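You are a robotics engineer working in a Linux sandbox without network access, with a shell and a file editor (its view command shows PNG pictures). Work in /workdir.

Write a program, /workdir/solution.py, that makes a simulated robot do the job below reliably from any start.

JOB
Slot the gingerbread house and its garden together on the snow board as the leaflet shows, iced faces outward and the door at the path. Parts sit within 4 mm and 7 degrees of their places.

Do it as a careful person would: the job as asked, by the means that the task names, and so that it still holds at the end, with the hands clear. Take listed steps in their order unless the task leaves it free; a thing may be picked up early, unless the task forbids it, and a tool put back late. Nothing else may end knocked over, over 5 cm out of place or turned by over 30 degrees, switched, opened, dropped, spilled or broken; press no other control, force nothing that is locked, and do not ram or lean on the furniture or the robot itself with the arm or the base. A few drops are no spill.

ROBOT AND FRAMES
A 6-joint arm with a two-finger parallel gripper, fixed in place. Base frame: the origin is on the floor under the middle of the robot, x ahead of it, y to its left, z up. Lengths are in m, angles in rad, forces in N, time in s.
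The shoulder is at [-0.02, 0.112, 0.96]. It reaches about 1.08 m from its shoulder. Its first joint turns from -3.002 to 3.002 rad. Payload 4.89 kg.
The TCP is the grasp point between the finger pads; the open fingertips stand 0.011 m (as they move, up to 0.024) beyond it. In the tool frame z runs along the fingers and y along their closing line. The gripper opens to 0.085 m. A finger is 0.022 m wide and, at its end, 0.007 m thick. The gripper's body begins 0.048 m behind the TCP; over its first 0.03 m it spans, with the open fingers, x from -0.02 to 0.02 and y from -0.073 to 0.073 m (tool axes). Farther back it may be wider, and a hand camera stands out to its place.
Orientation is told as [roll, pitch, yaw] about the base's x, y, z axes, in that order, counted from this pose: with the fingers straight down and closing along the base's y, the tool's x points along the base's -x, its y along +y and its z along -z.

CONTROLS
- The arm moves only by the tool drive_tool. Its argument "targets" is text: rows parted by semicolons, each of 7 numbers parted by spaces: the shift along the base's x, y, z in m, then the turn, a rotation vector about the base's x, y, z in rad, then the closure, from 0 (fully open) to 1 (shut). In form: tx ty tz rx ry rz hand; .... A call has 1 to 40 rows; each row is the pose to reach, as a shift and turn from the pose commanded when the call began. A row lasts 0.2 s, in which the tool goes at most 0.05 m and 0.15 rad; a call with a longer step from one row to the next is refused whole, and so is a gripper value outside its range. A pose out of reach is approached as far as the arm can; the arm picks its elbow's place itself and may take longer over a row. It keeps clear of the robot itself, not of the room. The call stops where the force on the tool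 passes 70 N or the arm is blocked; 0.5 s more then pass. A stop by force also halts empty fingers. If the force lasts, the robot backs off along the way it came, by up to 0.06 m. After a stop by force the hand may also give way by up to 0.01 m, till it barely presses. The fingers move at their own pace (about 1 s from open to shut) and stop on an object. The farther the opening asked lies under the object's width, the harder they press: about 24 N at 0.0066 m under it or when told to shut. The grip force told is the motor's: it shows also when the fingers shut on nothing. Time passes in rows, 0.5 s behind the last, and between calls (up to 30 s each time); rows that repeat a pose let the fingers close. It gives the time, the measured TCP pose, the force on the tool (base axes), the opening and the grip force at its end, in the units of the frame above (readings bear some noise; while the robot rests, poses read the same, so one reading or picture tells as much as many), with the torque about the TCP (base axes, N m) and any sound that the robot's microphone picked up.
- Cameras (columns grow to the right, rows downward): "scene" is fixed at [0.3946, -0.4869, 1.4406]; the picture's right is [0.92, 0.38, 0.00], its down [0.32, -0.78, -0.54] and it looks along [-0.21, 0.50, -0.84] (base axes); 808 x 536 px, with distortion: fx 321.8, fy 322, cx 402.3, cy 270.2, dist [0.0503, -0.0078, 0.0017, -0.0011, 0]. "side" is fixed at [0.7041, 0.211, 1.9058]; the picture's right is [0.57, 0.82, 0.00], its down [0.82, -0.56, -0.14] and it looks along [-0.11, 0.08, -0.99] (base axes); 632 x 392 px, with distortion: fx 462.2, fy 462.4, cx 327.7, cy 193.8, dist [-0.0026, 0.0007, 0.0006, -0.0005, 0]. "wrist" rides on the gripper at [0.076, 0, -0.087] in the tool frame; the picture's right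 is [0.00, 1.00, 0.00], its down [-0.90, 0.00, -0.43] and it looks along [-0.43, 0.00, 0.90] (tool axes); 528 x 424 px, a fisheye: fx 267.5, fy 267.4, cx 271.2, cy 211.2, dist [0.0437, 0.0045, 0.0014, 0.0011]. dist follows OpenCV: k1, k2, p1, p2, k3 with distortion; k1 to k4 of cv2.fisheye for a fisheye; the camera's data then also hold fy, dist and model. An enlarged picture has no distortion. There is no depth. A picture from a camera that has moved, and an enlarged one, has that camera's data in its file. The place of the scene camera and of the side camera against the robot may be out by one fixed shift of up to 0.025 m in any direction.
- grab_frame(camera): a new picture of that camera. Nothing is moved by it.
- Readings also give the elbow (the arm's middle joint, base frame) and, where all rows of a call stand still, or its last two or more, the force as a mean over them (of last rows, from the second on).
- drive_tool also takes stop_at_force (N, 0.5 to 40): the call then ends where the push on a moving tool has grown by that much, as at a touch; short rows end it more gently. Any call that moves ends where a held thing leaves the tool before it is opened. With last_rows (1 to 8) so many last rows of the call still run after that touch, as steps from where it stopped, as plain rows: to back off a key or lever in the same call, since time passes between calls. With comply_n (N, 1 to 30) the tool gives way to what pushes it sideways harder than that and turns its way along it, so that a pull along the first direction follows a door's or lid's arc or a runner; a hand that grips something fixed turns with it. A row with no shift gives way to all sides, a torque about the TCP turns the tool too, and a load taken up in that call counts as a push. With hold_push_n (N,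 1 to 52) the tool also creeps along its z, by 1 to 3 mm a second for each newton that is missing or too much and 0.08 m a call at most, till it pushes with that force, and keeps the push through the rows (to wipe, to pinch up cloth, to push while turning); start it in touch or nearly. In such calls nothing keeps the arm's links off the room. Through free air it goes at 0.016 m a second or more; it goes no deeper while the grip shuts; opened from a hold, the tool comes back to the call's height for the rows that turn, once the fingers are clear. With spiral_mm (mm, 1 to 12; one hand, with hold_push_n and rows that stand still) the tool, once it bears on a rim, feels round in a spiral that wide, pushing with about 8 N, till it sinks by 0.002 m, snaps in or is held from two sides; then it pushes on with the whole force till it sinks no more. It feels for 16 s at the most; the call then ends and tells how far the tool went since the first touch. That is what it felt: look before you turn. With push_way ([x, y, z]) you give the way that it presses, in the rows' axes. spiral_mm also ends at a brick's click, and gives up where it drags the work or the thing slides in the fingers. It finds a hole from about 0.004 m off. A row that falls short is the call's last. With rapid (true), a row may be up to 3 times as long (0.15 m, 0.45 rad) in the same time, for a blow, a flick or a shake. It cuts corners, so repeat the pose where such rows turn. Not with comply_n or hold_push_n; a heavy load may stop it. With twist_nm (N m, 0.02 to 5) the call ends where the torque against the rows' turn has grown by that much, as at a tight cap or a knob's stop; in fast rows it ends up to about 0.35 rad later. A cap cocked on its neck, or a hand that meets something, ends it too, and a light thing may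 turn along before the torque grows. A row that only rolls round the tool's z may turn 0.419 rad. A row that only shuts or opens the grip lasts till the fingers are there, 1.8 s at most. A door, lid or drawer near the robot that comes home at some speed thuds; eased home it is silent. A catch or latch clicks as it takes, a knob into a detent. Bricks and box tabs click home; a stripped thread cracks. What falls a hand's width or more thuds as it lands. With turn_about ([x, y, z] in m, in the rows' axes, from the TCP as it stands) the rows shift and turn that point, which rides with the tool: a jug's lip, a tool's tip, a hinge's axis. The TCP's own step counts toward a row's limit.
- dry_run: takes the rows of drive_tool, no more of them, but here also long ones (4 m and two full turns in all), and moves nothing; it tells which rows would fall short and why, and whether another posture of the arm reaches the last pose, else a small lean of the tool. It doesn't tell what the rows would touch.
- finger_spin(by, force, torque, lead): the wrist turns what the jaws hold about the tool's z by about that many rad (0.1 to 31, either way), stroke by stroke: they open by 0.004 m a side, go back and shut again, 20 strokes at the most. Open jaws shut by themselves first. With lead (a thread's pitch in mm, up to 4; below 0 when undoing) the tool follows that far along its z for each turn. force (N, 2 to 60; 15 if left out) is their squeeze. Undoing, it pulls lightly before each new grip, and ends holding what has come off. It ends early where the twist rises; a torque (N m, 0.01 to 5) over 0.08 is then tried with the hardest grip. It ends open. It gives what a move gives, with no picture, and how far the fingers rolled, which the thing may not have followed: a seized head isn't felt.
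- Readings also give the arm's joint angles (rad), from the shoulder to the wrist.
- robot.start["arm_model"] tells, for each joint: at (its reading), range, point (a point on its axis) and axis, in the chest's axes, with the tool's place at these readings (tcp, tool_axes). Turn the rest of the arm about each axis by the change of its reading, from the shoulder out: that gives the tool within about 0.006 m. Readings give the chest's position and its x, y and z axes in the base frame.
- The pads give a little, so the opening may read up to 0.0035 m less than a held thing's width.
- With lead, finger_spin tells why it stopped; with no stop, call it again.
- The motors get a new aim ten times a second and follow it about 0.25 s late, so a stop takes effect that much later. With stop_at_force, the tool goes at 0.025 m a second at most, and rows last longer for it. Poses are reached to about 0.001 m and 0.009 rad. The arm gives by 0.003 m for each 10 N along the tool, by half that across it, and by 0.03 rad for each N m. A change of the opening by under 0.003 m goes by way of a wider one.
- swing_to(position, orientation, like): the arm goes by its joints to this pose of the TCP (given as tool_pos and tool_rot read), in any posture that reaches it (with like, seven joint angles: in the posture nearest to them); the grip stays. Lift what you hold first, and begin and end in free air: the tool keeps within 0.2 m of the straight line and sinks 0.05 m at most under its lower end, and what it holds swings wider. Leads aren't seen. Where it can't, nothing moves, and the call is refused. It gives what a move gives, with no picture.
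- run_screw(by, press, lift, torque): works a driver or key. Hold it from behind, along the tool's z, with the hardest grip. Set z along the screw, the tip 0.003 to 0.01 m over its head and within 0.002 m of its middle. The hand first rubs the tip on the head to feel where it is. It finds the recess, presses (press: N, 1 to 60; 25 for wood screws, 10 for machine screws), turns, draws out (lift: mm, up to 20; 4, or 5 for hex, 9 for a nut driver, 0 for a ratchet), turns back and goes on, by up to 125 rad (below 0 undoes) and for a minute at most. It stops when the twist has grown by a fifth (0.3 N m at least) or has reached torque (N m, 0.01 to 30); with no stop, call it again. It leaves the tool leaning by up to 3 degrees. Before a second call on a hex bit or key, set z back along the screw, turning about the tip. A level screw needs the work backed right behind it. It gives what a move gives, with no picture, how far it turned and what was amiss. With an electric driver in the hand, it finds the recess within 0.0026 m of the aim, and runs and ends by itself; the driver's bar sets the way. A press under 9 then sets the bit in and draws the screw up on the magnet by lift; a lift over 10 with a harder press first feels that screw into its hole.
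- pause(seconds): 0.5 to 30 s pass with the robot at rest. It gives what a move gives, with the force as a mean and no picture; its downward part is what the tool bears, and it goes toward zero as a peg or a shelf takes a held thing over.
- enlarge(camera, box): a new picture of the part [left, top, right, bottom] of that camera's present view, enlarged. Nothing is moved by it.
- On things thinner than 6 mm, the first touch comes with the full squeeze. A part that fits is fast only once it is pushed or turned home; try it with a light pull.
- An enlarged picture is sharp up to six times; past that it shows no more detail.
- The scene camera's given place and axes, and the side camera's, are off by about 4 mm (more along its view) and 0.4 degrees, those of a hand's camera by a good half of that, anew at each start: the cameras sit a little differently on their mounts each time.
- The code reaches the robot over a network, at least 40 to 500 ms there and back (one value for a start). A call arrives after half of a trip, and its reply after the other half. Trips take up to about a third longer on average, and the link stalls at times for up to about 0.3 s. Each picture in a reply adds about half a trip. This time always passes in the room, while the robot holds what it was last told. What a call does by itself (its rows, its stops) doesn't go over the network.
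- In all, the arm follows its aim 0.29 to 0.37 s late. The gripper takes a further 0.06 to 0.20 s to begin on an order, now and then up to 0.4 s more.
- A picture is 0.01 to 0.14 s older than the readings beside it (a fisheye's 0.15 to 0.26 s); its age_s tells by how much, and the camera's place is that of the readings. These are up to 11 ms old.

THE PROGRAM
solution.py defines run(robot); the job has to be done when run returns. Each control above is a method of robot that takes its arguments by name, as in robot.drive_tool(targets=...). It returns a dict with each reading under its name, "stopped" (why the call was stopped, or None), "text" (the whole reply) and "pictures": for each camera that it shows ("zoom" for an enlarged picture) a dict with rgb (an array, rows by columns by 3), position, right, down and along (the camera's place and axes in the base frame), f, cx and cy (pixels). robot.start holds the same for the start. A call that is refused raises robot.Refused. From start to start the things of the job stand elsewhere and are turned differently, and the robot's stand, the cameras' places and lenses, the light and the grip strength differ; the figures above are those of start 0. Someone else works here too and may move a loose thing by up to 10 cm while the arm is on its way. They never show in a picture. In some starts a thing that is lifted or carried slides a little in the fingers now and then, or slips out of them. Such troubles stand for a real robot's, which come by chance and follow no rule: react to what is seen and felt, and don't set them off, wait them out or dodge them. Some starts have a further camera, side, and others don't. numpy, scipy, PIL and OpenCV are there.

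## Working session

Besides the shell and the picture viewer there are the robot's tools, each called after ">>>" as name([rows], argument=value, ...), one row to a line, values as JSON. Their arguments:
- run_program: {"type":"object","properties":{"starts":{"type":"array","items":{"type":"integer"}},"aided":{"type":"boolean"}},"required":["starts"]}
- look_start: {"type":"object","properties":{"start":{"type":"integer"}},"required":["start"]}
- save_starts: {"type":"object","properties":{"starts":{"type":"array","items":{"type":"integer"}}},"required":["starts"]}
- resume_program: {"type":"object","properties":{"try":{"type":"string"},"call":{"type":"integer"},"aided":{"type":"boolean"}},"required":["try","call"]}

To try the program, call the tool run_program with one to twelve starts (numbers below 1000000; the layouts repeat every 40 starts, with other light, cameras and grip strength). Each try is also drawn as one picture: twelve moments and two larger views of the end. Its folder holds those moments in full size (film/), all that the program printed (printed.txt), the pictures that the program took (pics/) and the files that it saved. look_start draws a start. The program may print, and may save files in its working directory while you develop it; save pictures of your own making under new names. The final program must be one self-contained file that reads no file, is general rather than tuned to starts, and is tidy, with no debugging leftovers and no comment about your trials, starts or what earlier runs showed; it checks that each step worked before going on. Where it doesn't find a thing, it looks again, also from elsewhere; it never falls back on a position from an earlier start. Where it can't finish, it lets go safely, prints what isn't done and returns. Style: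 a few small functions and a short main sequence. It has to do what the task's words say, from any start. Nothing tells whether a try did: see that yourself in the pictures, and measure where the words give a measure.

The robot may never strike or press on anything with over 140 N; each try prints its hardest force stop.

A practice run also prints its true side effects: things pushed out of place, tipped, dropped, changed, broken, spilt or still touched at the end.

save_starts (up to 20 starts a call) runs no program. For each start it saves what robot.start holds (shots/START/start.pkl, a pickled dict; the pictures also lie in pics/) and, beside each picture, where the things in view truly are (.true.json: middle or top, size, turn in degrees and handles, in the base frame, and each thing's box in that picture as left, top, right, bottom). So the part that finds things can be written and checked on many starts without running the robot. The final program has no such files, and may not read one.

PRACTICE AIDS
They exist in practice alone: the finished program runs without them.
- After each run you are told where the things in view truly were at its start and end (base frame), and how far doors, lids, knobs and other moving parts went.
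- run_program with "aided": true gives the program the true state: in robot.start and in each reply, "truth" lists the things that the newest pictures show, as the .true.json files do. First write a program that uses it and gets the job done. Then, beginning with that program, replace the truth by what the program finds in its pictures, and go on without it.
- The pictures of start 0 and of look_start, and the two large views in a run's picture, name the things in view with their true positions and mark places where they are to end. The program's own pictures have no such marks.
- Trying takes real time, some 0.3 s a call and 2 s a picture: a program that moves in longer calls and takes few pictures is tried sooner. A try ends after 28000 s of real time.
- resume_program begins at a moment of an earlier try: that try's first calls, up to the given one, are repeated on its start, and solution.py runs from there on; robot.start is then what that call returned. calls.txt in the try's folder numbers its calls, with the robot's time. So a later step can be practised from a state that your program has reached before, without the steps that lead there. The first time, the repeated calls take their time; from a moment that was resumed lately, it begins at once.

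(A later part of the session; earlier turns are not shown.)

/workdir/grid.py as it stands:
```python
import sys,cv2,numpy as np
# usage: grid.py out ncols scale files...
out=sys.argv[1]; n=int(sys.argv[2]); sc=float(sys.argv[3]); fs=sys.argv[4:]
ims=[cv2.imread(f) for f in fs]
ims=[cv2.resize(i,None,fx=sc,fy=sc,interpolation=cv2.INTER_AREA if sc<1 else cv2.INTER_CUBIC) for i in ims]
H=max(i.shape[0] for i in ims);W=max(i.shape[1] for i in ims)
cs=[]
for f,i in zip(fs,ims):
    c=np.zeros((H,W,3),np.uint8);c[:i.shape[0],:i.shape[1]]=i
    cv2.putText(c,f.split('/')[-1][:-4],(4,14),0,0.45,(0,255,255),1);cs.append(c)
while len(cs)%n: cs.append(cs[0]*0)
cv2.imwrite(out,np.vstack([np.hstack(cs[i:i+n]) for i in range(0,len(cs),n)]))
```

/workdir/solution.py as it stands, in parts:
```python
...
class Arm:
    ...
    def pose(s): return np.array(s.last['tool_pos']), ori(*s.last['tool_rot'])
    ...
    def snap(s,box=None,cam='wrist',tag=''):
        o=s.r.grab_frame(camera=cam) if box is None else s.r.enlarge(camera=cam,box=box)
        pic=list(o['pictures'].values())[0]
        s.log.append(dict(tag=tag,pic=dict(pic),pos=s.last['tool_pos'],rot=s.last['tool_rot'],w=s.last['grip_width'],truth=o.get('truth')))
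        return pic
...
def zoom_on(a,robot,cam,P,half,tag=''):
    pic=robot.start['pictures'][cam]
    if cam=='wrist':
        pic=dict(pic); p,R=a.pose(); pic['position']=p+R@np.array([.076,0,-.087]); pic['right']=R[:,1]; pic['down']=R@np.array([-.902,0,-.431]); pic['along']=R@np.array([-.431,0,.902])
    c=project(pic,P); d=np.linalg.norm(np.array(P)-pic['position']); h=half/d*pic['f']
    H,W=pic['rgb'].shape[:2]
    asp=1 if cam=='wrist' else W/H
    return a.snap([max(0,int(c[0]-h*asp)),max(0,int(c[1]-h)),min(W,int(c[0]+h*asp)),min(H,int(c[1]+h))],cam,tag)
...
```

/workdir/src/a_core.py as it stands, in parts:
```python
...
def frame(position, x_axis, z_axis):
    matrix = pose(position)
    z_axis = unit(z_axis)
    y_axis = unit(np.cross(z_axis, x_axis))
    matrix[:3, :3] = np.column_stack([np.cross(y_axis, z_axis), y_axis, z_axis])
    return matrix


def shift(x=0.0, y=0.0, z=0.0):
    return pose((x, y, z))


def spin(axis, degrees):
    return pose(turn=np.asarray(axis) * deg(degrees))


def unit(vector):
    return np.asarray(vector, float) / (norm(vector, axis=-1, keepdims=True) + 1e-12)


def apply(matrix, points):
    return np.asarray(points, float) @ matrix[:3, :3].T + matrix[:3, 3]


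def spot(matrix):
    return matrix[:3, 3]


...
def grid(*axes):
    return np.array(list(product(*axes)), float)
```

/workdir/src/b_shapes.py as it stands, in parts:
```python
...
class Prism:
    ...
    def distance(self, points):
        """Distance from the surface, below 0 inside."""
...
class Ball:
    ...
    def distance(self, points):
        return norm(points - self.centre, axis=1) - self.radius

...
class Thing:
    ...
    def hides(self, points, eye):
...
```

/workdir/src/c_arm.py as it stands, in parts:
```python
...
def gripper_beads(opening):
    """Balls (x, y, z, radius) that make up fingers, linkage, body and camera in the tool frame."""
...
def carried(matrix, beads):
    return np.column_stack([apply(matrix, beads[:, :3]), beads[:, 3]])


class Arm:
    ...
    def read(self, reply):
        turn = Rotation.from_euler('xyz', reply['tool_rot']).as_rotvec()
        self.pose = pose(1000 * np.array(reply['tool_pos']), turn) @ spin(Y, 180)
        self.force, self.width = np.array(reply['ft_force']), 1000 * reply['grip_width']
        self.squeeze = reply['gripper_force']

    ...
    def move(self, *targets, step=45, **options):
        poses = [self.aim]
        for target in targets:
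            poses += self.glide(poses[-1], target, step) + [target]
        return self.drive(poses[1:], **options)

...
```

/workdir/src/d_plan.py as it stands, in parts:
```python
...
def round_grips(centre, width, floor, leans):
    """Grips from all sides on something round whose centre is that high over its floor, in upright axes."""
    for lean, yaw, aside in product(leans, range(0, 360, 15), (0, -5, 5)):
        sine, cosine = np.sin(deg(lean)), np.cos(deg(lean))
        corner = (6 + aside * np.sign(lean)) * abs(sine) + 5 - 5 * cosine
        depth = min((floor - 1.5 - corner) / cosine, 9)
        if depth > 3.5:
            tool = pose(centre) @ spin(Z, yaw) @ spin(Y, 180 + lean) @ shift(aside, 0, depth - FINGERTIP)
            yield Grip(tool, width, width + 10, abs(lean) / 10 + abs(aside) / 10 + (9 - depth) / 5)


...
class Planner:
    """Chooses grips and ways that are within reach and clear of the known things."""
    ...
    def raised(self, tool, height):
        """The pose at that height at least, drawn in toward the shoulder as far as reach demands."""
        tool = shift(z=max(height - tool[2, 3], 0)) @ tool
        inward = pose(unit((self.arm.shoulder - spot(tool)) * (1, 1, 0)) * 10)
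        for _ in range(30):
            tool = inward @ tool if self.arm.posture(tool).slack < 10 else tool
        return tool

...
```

```bash
cd /workdir && cat > src/e_vision.py <<'E'

# ---------------------------------------------------------------- seeing

TABLE_TINT = np.exp([-0.2, 0, 0.13])
Edges = namedtuple('Edges', 'points pixels normals found scale view')


def ramp(values, start, end):
    return np.clip((values - start) / (end - start), 0, 1)


def sample(image, pixels):
    flat = np.float32(pixels).reshape(-1, 2)
    padded = np.pad(flat, ((0, 256 - len(flat) % 256), (0, 0))).reshape(-1, 256, 2)
    values = cv2.remap(image, padded, None, cv2.INTER_LINEAR, borderMode=cv2.BORDER_REPLICATE)
    return values.reshape(-1, *image.shape[2:])[:len(flat)].reshape(*pixels.shape[:-1], *image.shape[2:])


class Eye:
    """The hand camera, with its error of place and its colour cast."""

    def __init__(self, arm):
        self.arm, self.mount, self.balance = arm, np.eye(4), np.ones(3)
        self.lens = View(self, arm.robot.start['pictures']['wrist'])

    def look(self, point=None, radius=None):
        """A new view: the whole picture, or enlarged round the point."""
        if point is None:
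            return View(self, self.arm.robot.grab_frame(camera='wrist')['pictures']['wrist'])
        camera = self.arm.pose @ CAMERA
        column, row = self.lens.project(point, camera)
        height, width = self.lens.rgb.shape[:2]
        half = np.clip(self.lens.picture['f'] * np.arctan2(radius, norm(point - spot(camera))), 45, 190)
        column, row = np.clip(column, half, width - half), np.clip(row, half, height - half)
        window = [int(column - half), int(row - half), int(column + half), int(row + half)]
        return View(self, self.arm.robot.enlarge(camera='wrist', box=window)['pictures']['zoom'])


class View:
    """One picture, with what each pixel's colour says about the stuff that it shows."""

    def __init__(self, eye, picture):
        self.eye, self.picture, self.tones = eye, picture, {}
        self.tool = frame(1000 * np.array(picture['position']), picture['right'], picture['along']) @ inv(CAMERA)
        self.hand = carried(self.tool, gripper_beads(eye.arm.width))
        self.rgb = cv2.GaussianBlur(np.float32(picture['rgb'] * eye.balance), (0, 0), 0.5)

    def camera(self):
        return self.tool @ CAMERA @ self.eye.mount

    def project(self, points, camera=None):
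        local, lens = apply(inv(self.camera() if camera is None else camera), points), self.picture
        if lens.get('model') == 'fisheye':
            radial = norm(local[..., :2], axis=-1) + 1e-9
            angle = np.arctan2(radial, local[..., 2])
            stretch = angle * np.polyval([*lens['dist'][::-1], 1], angle ** 2) / radial
        else:
            stretch = 1 / np.maximum(local[..., 2], 1e-3)
        return local[..., :2] * stretch[..., None] * (lens['f'], lens.get('fy', lens['f'])) + (lens['cx'], lens['cy'])

    def tone(self, colour):
        """For each pixel, from 0 to 1, how well it goes with that colour."""
        if colour not in self.tones:
            red, green, blue = np.moveaxis(self.rgb + 3, 2, 0)
            warmth, cold, bright = np.log(red / green), np.log(blue / green), np.percentile(red, 97)
            neutral = ramp(warmth, -0.15, -0.07) * ramp(warmth, 0.2, 0.12) * ramp(cold, -0.24, -0.14)
            self.tones[colour] = np.float32({
                'snow': lambda: np.minimum(red, blue) / bright,
                'table': lambda: ramp(warmth, -0.07, -0.14) * ramp(cold, 0.02, 0.07) * ramp(blue / bright, 0.25, 0.35),
                'wood': lambda: ramp(warmth - cold, 0.15, 0.4),
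                'biscuit': lambda: ramp(warmth, 0.27, 0.42),
                'red': lambda: ramp(warmth, 0.65, 0.95),
                'yellow': lambda: ramp(cold, -0.6, -0.9) * ramp(warmth, 0.45, 0.35),
                'white': lambda: neutral * ramp(red / bright, 0.3, 0.7),
                'paper': lambda: ramp(warmth, -0.13, -0.03),
                'striped': lambda: np.maximum(ramp(warmth, 0.5, 0.9), neutral * ramp(red / bright, 0.3, 0.6)),
            }[colour]())
        return self.tones[colour]

    def shows(self, points, things=()):
        """Which points are in the picture and hidden neither by the hand nor by these things."""
        eye, pixels = spot(self.camera()), self.project(points)
        shown = np.all((pixels > 5) & (pixels < np.subtract(self.rgb.shape[1::-1], 6)), 1)
        shown &= sample(self.rgb, pixels).sum(1) > 6
        balls = self.hand[norm(self.hand[:, :3] - eye, axis=1) > 45]
        offsets = balls[:, :3] - eye
        along = np.minimum(unit(points - eye) @ offsets.T, norm(points - eye, axis=1)[:, None])
        square = np.sum(offsets ** 2, 1) - 2 * along * (unit(points - eye) @ offsets.T) + along ** 2
        shown &= ~np.any(square < (balls[:, 3] + 0.5) ** 2, 1)
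        for thing in things:
            shown[shown] = ~thing.hides(points[shown], eye)
        return shown

    def outline(self, thing, things):
        """For each solid of the thing: its colour, and the points and directions of its contour in sight."""
        eye = apply(inv(thing.pose), spot(self.camera()))
        for solid in thing.solids:
            points, along, outward = solid.contour(eye, np.clip(norm(solid.high - solid.low) / 70, 1, 4))
            points, along, outward = apply(thing.pose, points), *(v @ thing.pose[:3, :3].T for v in (along, outward))
            shown = self.shows(points + 0.15 * outward, {thing, *things})
            if shown.any():
                yield solid.colour, points[shown], outward[shown]

    def edges(self, colour, points, outward, reach):
        """Looks across the contour, as far as reach, for where the colour ends."""
        pixels = self.project(points)
        normals = self.project(points + outward) - pixels
        scale, normals = norm(normals, axis=1), unit(normals)
        span = int(2 * max(reach * np.median(scale), 1.5))
        steps = np.arange(-span - 10, span + 11) / 2
        lines = pixels[:, None] + steps[:, None] * normals[:, None]
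        fall = -6 * gaussian_filter1d(sample(self.tone(colour), lines), 2.2, axis=1, order=1)
        best = 10 + np.argmax((fall * np.exp(-(steps / (0.7 * span)) ** 2))[:, 10:-10], 1)
        rows, around = np.arange(len(points))[:, None], best[:, None] + np.arange(-7, 8)
        colours = sample(self.rgb, lines)
        change = unit(colours[rows, around[:, -2:]].mean(1) - colours[rows, around[:, :2]].mean(1))
        slope = np.sum(gaussian_filter1d(colours, 1.3, axis=1, order=1)[rows, around] * change[:, None], 2)
        peak = np.maximum(slope - 0.55 * slope[:, 3:-3].max(1, keepdims=True), 0) + 1e-9
        offset = np.sum(peak * steps[around], 1) / peak.sum(1)
        found = fall[rows[:, 0], best] > (0.1 if colour == 'snow' else 0.25)
        return Edges(points, pixels + offset[:, None] * normals, normals, found, scale, self)

    def ground(self, colour, centre, half, grain):
        """The picture's tone laid out on the level square round the centre; NaN where it isn't seen."""
        steps = np.arange(-half, half + 1, grain)
        points = centre + grid([0], steps, steps)[:, ::-1]
        tone = sample(self.tone(colour), self.project(points))
        return np.where(self.shows(points), tone, np.nan).reshape(len(steps), -1)


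def solve(misfit, loose):
    """Robust least squares for small changes, each as likely as its entry in loose says."""
    values, free = np.zeros(len(loose)), np.flatnonzero(loose)
    slopes = np.column_stack([(misfit(1e-3 * loose * (np.arange(len(loose)) == i)) - misfit(values)) / 1e-3
                              for i in free])
    for _ in range(6):
        residual = misfit(values * loose)
        weights = 0.25 / (1 + residual ** 2)
        values[free] -= np.linalg.solve(slopes.T * weights @ slopes + np.eye(len(free)),
                                        slopes.T * weights @ residual + values[free])
    return values * loose


def fit(group, views, things, loose, about=None, reaches=(4, 2, 1, 0.7), mount_loose=(0,) * 6):
    """Moves the group as one till its contours meet the edges in the views.

    loose gives the likely error along and about (in degrees) the axes of the frame 'about'.
    Returns the share of the contour that is then met.
    """
    about = group[0].pose if about is None else about
    eye, loose = views[0].eye, np.array([*loose, *mount_loose], float)
    homes, mount, total = [thing.pose for thing in group], eye.mount, np.zeros(12)

    def placed(values):
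        return about @ pose(values[:3], deg(values[3:6])) @ inv(about), mount @ pose(values[6:9], deg(values[9:]))

    def misses(values):
        motion, lens = placed(values)
        motion = motion @ inv(placed(total)[0])
        return np.concatenate([
            (np.sum((e.view.project(apply(motion, e.points), e.view.tool @ CAMERA @ lens) - e.pixels) * e.normals, 1)
             / np.maximum(e.scale, 2))[e.found] for e in edges] + [[]])

    for reach in reaches:
        edges = [view.edges(*contour, reach) for view in views for thing in group
                 for contour in view.outline(thing, [*group, *things])]
        if sum(e.found.sum() for e in edges) < 12:
            return 0
        values = solve(lambda change: misses(change) / (0.3 * reach), loose, total)
        met = np.sum(abs(misses(values)) < 0.4) / sum(len(e.found) for e in edges)
        total = values
        motion, eye.mount = placed(total)
        for thing, home in zip(group, homes):
            thing.pose = motion @ home
    return met


def stencil(kind, yaw, grain):
    """The outline of a thing from above as weights: what lies inside counts for it, its surroundings against."""
    solid = SHAPES[kind][0]
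    margin = np.clip(np.min((solid.high - solid.low)[:2]) / 8, 5, 12)
    steps = np.arange(-(norm(solid.high[:2]) + margin) // grain, (norm(solid.high[:2]) + margin) // grain + 2) * grain
    points = apply(spin(Z, -yaw), grid([0], steps, steps)[:, ::-1]) + Z * (solid.low[2] + solid.high[2]) / 2
    inside = (solid.distance(points) < 0).reshape(len(steps), -1)
    depth, gap = (cv2.distanceTransform(np.uint8(mask), cv2.DIST_L2, 3) * grain for mask in (inside, ~inside))
    inner, outer = inside * np.where(depth < 2 * margin, 1, 0.3), ~inside & (gap < margin)
    return np.float32(inner / inner.sum() - outer / outer.sum())

E
python - <<'E'
import re
s=open('/workdir/src/e_vision.py').read()
old=s[s.index('def solve('):s.index('def fit(')]
new='''def solve(misfit, loose, start):
    """Robust least squares for small changes, each as likely as its entry in loose says."""
    values, steps = start.copy(), np.diag(loose)[loose > 0]
    slopes = np.column_stack([(misfit(values + 1e-3 * step) - misfit(values)) / 1e-3 for step in steps])
    for _ in range(8):
        residual = misfit(values)
        weighted = slopes.T * 0.25 / (1 + residual ** 2)
        values -= np.linalg.solve(weighted @ slopes + np.eye(len(steps)),
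                                  weighted @ residual + values[loose > 0] / loose[loose > 0]) @ steps
    return values


'''
s=s.replace(old,new).replace("solve(lambda change: misses(change) / (0.3 * reach), loose, total)","solve(lambda change: misses(change) / (0.3 * reach), loose, total)")
open('/workdir/src/e_vision.py','w').write(s)
s=open('/workdir/src/d_plan.py').read()
s=s.replace("corner = (6 + aside * np.sign(lean)) * abs(sine) + 5 - 5 * cosine","corner = (7 - aside * np.sign(lean)) * abs(sine) + 4 - 4 * cosine")
open('/workdir/src/d_plan.py','w').write(s)
E
cat > dev.py <<'E'

# ================================================================ development only
import pickle as _pickle, time as _time, traceback as _tb
_LOG = []
class _Logged:
    def __init__(self, robot):
        self._r, self.start, self.Refused = robot, robot.start, robot.Refused
        _LOG.append(('start', {}, robot.start))
    def __getattr__(self, name):
        def call(**kw):
            reply = getattr(self._r, name)(**kw)
            _LOG.append((name, kw, reply))
            if reply.get('stopped') or 'crash' in reply['text'] or 'thud' in reply['text']:
                print('   call', len(_LOG) - 1, name, 'STOPPED', reply.get('stopped'), [l for l in reply['text'].split('\n') if 'sound' in l or 'crash' in l or 'thud' in l])
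            return reply
        return call
def _dump():
    out = []
    for name, kw, reply in _LOG:
        reply = dict(reply)
        reply['pictures'] = {k: {a: b for a, b in dict(p).items() if a != 'rgb'} for k, p in (reply.get('pictures') or {}).items()}
        out.append((name, kw, reply))
    _pickle.dump(out, open('log.pkl', 'wb'))
_run = run
def run(robot):
    np.set_printoptions(suppress=True, precision=2, linewidth=170)
    try:
        _run(_Logged(robot))
    except Exception:
        print(_tb.format_exc())
    finally:
        _dump()
E
cat > probe1.py <<'E'

def viewpoint(planner, point, distance, yaw, lean):
    tool = spin(Z, yaw) @ spin(Y, 180 + lean)
    camera = tool @ CAMERA
    return planner.raised(pose(point - distance * camera[:3, 2] - spot(camera)) @ tool, 0)

def run(robot):
    arm = Arm(robot); eye = Eye(arm); pl = Planner(arm, 740)
    T = robot.start['truth']
    walls = [1000*np.array(t['centre']) for t in T if 'wall' in t['name']]
    B = np.mean(walls, 0) - [40, 0, 0]; B[2] = 756
    arm.opening = 85
    arm.move(pl.raised(shift(620, 250, 1100) @ spin(Y, 180), 0), ); eye.look()
    for yaw, lean, d in ((0, 25, 300), (90, 0, 270), (30, -25, 270), (-90, 0, 270)):
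        arm.move(viewpoint(pl, B, d, yaw, lean)); eye.look(B, 150)
    for y in (-230, 230):
        arm.move(viewpoint(pl, B + [0, y, 0], 300, 0, 0)); eye.look(); eye.look(B + [20, y, 20], 130)
        arm.move(viewpoint(pl, B + [40, y*1.9, 0], 400, 0, 10)); eye.look()
    arm.move(viewpoint(pl, B + [130, 0, 0], 350, 0, 10)); eye.look()
E
cat > build.sh <<'E'
#!/bin/bash
# build.sh [extra files]: concatenates the sources
cat src/*.py "$@" > solution.py && python -c "import ast;ast.parse(open('solution.py').read())" && wc -l solution.py
E
chmod +x build.sh; ./build.sh probe1.py dev.py
```

```text
715 solution.py
```

>>> run_program(starts=[0,4,9,17,29,34], aided=true)

```text
start 0: the program ran to its end; ended at 39 s after 23 calls; force stops 0; side effects: none; picture: runs/010_start0/film.png
truly, at the start (base frame, m): gingerbread side wall middle [0.69, 0.536, 0.782], turned -90.0 degrees; gingerbread door gable middle [0.74, 0.537, 0.801], turned -90.0 degrees; gingerbread roof panel middle [0.587, 0.762, 0.752], turned 35.0 degrees; gingerbread fence middle [0.59, 0.536, 0.767], turned -90.0 degrees; forked fir half middle [0.64, 0.536, 0.783], turned -90.0 degrees; red lollipop middle [0.504, 0.516, 0.746], turned 148.0 degrees; gingerbread side wall middle [0.679, 0.067, 0.782], turned -86.0 degrees; gingerbread window gable middle [0.729, 0.07, 0.801], turned -86.0 degrees; gingerbread roof panel middle [0.678, -0.165, 0.752], turned 33.0 degrees; gingerbread fence middle [0.58, 0.06, 0.767], turned -86.0 degrees; pointed fir half middle [0.63, 0.063, 0.785], turned -86.0 degrees; red lollipop middle [0.652, -0.027, 0.746], turned -152.0 degrees; peppermint stick middle [0.559, -0.127, 0.754], turned -13.0 degrees; grooved snow board middle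 [0.64, 0.3, 0.748], turned -90.0 degrees; biscuit rack middle [0.665, 0.536, 0.748], turned -90.0 degrees
truly, at the end (base frame, m): gingerbread side wall middle [0.69, 0.536, 0.782], turned -90.0 degrees; gingerbread door gable middle [0.74, 0.537, 0.801], turned -90.0 degrees; gingerbread roof panel middle [0.587, 0.762, 0.752], turned 35.0 degrees; gingerbread fence middle [0.59, 0.536, 0.767], turned -90.0 degrees; forked fir half middle [0.64, 0.536, 0.783], turned -90.0 degrees; red lollipop middle [0.504, 0.516, 0.746], turned 148.0 degrees; gingerbread side wall middle [0.679, 0.067, 0.782], turned -86.0 degrees; gingerbread window gable middle [0.729, 0.07, 0.801], turned -86.0 degrees; gingerbread roof panel middle [0.678, -0.165, 0.752], turned 33.0 degrees; gingerbread fence middle [0.58, 0.06, 0.767], turned -86.0 degrees; pointed fir half middle [0.63, 0.063, 0.785], turned -86.0 degrees; red lollipop middle [0.652, -0.027, 0.746], turned -152.0 degrees; peppermint stick middle [0.559, -0.127, 0.754], turned -13.0 degrees; grooved snow board middle [0.64, 0.3, 0.748], turned -90.0 degrees; leaflet middle [0.944, 0.376, 0.873], turned -82.0 degrees; biscuit rack middle [0.665, 0.536, 0.748], turned -90.0 degrees

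start 4: the program ran to its end; ended at 36 s after 23 calls; force stops 0; side effects: none; picture: runs/010_start4/film.png
truly, at the start (base frame, m): gingerbread side wall middle [0.733, 0.587, 0.782], turned -85.0 degrees; gingerbread door gable middle [0.783, 0.591, 0.801], turned -85.0 degrees; gingerbread roof panel middle [0.741, 0.798, 0.752], turned 123.0 degrees; gingerbread fence middle [0.634, 0.578, 0.767], turned -85.0 degrees; forked fir half middle [0.683, 0.583, 0.783], turned -85.0 degrees; red lollipop middle [0.888, 0.597, 0.746], turned -113.0 degrees; gingerbread side wall middle [0.685, 0.112, 0.782], turned -92.0 degrees; gingerbread window gable middle [0.735, 0.11, 0.801], turned -92.0 degrees; gingerbread roof panel middle [0.958, -0.049, 0.752], turned 141.0 degrees; gingerbread fence middle [0.585, 0.115, 0.767], turned -92.0 degrees; pointed fir half middle [0.635, 0.113, 0.785], turned -92.0 degrees; red lollipop middle [0.575, 0.443, 0.746], turned 167.0 degrees; peppermint stick middle [0.655, -0.042, 0.754], turned 32.0 degrees; wooden rest middle [0.655, -0.042, 0.747], turned 32.0 degrees; biscuit rack middle [0.66, 0.112, 0.748], turned -92.0 degrees
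truly, at the end (base frame, m): gingerbread side wall middle [0.733, 0.587, 0.782], turned -85.0 degrees; gingerbread door gable middle [0.783, 0.591, 0.801], turned -85.0 degrees; gingerbread roof panel middle [0.741, 0.798, 0.752], turned 123.0 degrees; gingerbread fence middle [0.634, 0.578, 0.767], turned -85.0 degrees; forked fir half middle [0.683, 0.583, 0.783], turned -85.0 degrees; red lollipop middle [0.888, 0.597, 0.746], turned -113.0 degrees; gingerbread side wall middle [0.685, 0.112, 0.782], turned -92.0 degrees; gingerbread window gable middle [0.735, 0.11, 0.801], turned -92.0 degrees; gingerbread roof panel middle [0.958, -0.049, 0.752], turned 141.0 degrees; gingerbread fence middle [0.585, 0.115, 0.767], turned -92.0 degrees; pointed fir half middle [0.635, 0.113, 0.785], turned -92.0 degrees; red lollipop middle [0.575, 0.443, 0.746], turned 167.0 degrees; peppermint stick middle [0.655, -0.042, 0.754], turned 32.0 degrees; grooved snow board middle [0.74, 0.35, 0.748], turned -90.0 degrees; leaflet middle [1.035, 0.366, 0.873], turned -88.0 degrees; biscuit rack middle [0.708, 0.585, 0.748], turned -85.0 degrees

start 9: the program ran to its end; ended at 35 s after 23 calls; force stops 0; side effects: none; picture: runs/010_start9/film.png
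truly, at the start (base frame, m): gingerbread side wall middle [0.668, 0.509, 0.782], turned -82.0 degrees; gingerbread door gable middle [0.717, 0.515, 0.801], turned -82.0 degrees; gingerbread roof panel middle [0.508, 0.733, 0.752], turned 128.0 degrees; gingerbread fence middle [0.569, 0.495, 0.767], turned -82.0 degrees; forked fir half middle [0.618, 0.502, 0.783], turned -82.0 degrees; red lollipop middle [0.741, 0.273, 0.746], turned 177.0 degrees; gingerbread side wall middle [0.658, -0.017, 0.782], turned -75.0 degrees; gingerbread window gable middle [0.707, -0.004, 0.801], turned -75.0 degrees; gingerbread roof panel middle [0.636, -0.24, 0.752], turned 158.0 degrees; gingerbread fence middle [0.562, -0.042, 0.767], turned -75.0 degrees; pointed fir half middle [0.61, -0.03, 0.785], turned -75.0 degrees; red lollipop middle [0.446, 0.273, 0.746], turned -170.0 degrees; peppermint stick middle [0.477, -0.083, 0.754], turned -15.0 degrees; wooden rest middle [0.477, -0.083, 0.747], turned -16.0 degrees; biscuit rack middle [0.634, -0.023, 0.748], turned -75.0 degrees; grooved snow board middle [0.59, 0.25, 0.748], turned -90.0 degrees
truly, at the end (base frame, m): gingerbread side wall middle [0.668, 0.509, 0.782], turned -82.0 degrees; gingerbread door gable middle [0.717, 0.515, 0.801], turned -82.0 degrees; gingerbread roof panel middle [0.508, 0.733, 0.752], turned 128.0 degrees; gingerbread fence middle [0.569, 0.495, 0.767], turned -82.0 degrees; forked fir half middle [0.618, 0.502, 0.783], turned -82.0 degrees; red lollipop middle [0.741, 0.273, 0.746], turned 177.0 degrees; gingerbread side wall middle [0.658, -0.017, 0.782], turned -75.0 degrees; gingerbread window gable middle [0.707, -0.004, 0.801], turned -75.0 degrees; gingerbread roof panel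 middle [0.636, -0.24, 0.752], turned 158.0 degrees; gingerbread fence middle [0.562, -0.042, 0.767], turned -75.0 degrees; pointed fir half middle [0.61, -0.03, 0.785], turned -75.0 degrees; red lollipop middle [0.446, 0.273, 0.746], turned -170.0 degrees; peppermint stick middle [0.477, -0.083, 0.754], turned -15.0 degrees; leaflet middle [0.894, 0.35, 0.873], turned -82.0 degrees; grooved snow board middle [0.59, 0.25, 0.748], turned -90.0 degrees; biscuit rack middle [0.643, 0.505, 0.748], turned -82.0 degrees

start 17: the program ran to its end; ended at 34 s after 23 calls; force stops 0; side effects: none; picture: runs/010_start17/film.png
truly, at the start (base frame, m): gingerbread side wall middle [0.748, 0.427, 0.782], turned -87.0 degrees; gingerbread door gable middle [0.797, 0.43, 0.801], turned -87.0 degrees; gingerbread roof panel middle [0.807, 0.61, 0.752], turned -104.0 degrees; gingerbread fence middle [0.648, 0.421, 0.767], turned -87.0 degrees; forked fir half middle [0.698, 0.424, 0.783], turned -87.0 degrees; red lollipop middle [0.716, 0.344, 0.753], turned 70.0 degrees; gingerbread side wall middle [0.734, -0.083, 0.782], turned -91.0 degrees; gingerbread window gable middle [0.784, -0.084, 0.801], turned -91.0 degrees; gingerbread roof panel middle [0.782, -0.297, 0.752], turned 149.0 degrees; gingerbread fence middle [0.634, -0.08, 0.767], turned -91.0 degrees; pointed fir half middle [0.684, -0.082, 0.785], turned -91.0 degrees; red lollipop middle [0.882, 0.072, 0.746], turned 70.0 degrees; peppermint stick middle [0.589, -0.263, 0.754], turned 15.0 degrees
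truly, at the end (base frame, m): gingerbread side wall middle [0.748, 0.427, 0.782], turned -87.0 degrees; gingerbread door gable middle [0.797, 0.43, 0.801], turned -87.0 degrees; gingerbread roof panel middle [0.807, 0.61, 0.752], turned -104.0 degrees; gingerbread fence middle [0.648, 0.421, 0.767], turned -87.0 degrees; forked fir half middle [0.698, 0.424, 0.783], turned -87.0 degrees; red lollipop middle [0.716, 0.344, 0.753], turned 70.0 degrees; gingerbread side wall middle [0.734, -0.083, 0.782], turned -91.0 degrees; gingerbread window gable middle [0.784, -0.084, 0.801], turned -91.0 degrees; gingerbread roof panel middle [0.782, -0.297, 0.752], turned 149.0 degrees; gingerbread fence middle [0.634, -0.08, 0.767], turned -91.0 degrees; pointed fir half middle [0.684, -0.082, 0.785], turned -91.0 degrees; red lollipop middle [0.882, 0.072, 0.746], turned 70.0 degrees; peppermint stick middle [0.589, -0.263, 0.754], turned 15.0 degrees; grooved snow board middle [0.74, 0.15, 0.748], turned -90.0 degrees; leaflet middle [1.057, 0.203, 0.873], turned -94.0 degrees; biscuit rack middle [0.723, 0.425, 0.748], turned -87.0 degrees

start 29: the program ran to its end; ended at 36 s after 23 calls; force stops 0; side effects: none; picture: runs/010_start29/film.png
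truly, at the start (base frame, m): gingerbread side wall middle [0.858, 0.437, 0.782], turned -74.0 degrees; gingerbread door gable middle [0.906, 0.45, 0.801], turned -74.0 degrees; gingerbread roof panel middle [0.897, 0.633, 0.752], turned 154.0 degrees; gingerbread fence middle [0.762, 0.409, 0.767], turned -74.0 degrees; forked fir half middle [0.81, 0.423, 0.783], turned -74.0 degrees; red lollipop middle [0.618, 0.089, 0.746], turned -84.0 degrees; gingerbread side wall middle [0.854, -0.12, 0.782], turned -98.0 degrees; gingerbread window gable middle [0.903, -0.127, 0.801], turned -98.0 degrees; gingerbread roof panel middle [0.902, -0.303, 0.752], turned 0.0 degrees; gingerbread fence middle [0.755, -0.106, 0.767], turned -98.0 degrees; pointed fir half middle [0.804, -0.113, 0.785], turned -98.0 degrees; red lollipop middle [0.632, -0.138, 0.746], turned 53.0 degrees; peppermint stick middle [0.642, -0.241, 0.754], turned -14.0 degrees; wooden rest middle [0.642, -0.241, 0.747], turned -15.0 degrees
truly, at the end (base frame, m): gingerbread side wall middle [0.858, 0.437, 0.782], turned -74.0 degrees; gingerbread door gable middle [0.906, 0.45, 0.801], turned -74.0 degrees; gingerbread roof panel middle [0.897, 0.633, 0.752], turned 154.0 degrees; gingerbread fence middle [0.762, 0.409, 0.767], turned -74.0 degrees; forked fir half middle [0.81, 0.423, 0.783], turned -74.0 degrees; red lollipop middle [0.618, 0.089, 0.746], turned -84.0 degrees; gingerbread side wall middle [0.854, -0.12, 0.782], turned -98.0 degrees; gingerbread window gable middle [0.903, -0.127, 0.801], turned -98.0 degrees; gingerbread roof panel middle [0.902, -0.303, 0.752], turned 0.0 degrees; gingerbread fence middle [0.755, -0.106, 0.767], turned -98.0 degrees; pointed fir half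 middle [0.804, -0.113, 0.785], turned -98.0 degrees; red lollipop middle [0.632, -0.138, 0.746], turned 53.0 degrees; peppermint stick middle [0.642, -0.241, 0.754], turned -14.0 degrees; grooved snow board middle [0.79, 0.15, 0.748], turned -90.0 degrees; leaflet middle [1.094, 0.067, 0.873], turned -86.0 degrees; biscuit rack middle [0.829, -0.117, 0.748], turned -98.0 degrees

start 34: the program ran to its end; ended at 38 s after 23 calls; force stops 0; side effects: none; picture: runs/010_start34/film.png
truly, at the start (base frame, m): gingerbread side wall middle [0.814, 0.431, 0.782], turned -90.0 degrees; gingerbread door gable middle [0.864, 0.431, 0.801], turned -90.0 degrees; gingerbread roof panel middle [0.855, 0.613, 0.752], turned -1.0 degrees; gingerbread fence middle [0.714, 0.431, 0.767], turned -90.0 degrees; forked fir half middle [0.764, 0.431, 0.783], turned -90.0 degrees; red lollipop middle [0.718, 0.515, 0.755], turned -71.0 degrees; gingerbread side wall middle [0.823, -0.045, 0.782], turned -93.0 degrees; gingerbread window gable middle [0.873, -0.048, 0.801], turned -93.0 degrees; gingerbread roof panel middle [0.817, -0.238, 0.752], turned -163.0 degrees; gingerbread fence middle [0.723, -0.039, 0.767], turned -93.0 degrees; pointed fir half middle [0.773, -0.042, 0.785], turned -93.0 degrees; red lollipop middle [0.637, -0.027, 0.746], turned 10.0 degrees; peppermint stick middle [0.673, -0.237, 0.754], turned 29.0 degrees
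truly, at the end (base frame, m): gingerbread side wall middle [0.814, 0.431, 0.782], turned -90.0 degrees; gingerbread door gable middle [0.864, 0.431, 0.801], turned -90.0 degrees; gingerbread roof panel middle [0.855, 0.613, 0.752], turned -1.0 degrees; gingerbread fence middle [0.714, 0.431, 0.767], turned -90.0 degrees; forked fir half middle [0.764, 0.431, 0.783], turned -90.0 degrees; red lollipop middle [0.718, 0.515, 0.755], turned -71.0 degrees; gingerbread side wall middle [0.823, -0.045, 0.782], turned -93.0 degrees; gingerbread window gable middle [0.873, -0.048, 0.801], turned -93.0 degrees; gingerbread roof panel middle [0.817, -0.238, 0.752], turned -163.0 degrees; gingerbread fence middle [0.723, -0.039, 0.767], turned -93.0 degrees; pointed fir half middle [0.773, -0.042, 0.785], turned -93.0 degrees; red lollipop middle [0.637, -0.027, 0.746], turned 10.0 degrees; peppermint stick middle [0.673, -0.237, 0.754], turned 29.0 degrees; grooved snow board middle [0.79, 0.2, 0.748], turned -90.0 degrees; leaflet middle [1.072, 0.067, 0.873], turned -81.0 degrees; biscuit rack middle [0.798, -0.044, 0.748], turned -93.0 degrees
```

```bash
ls /workdir/runs
```

```text
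003_start0
004_start15
005_start0
006_start0
007_start0
008_start0
009_start0
010_start0
010_start17
010_start29
010_start34
010_start4
010_start9
```

```bash
cd /workdir && python grid.py tmp_m.png 4 0.85 $(ls runs/010_start34/pics/*.png | tail -12)
```

```text
(no output)
```

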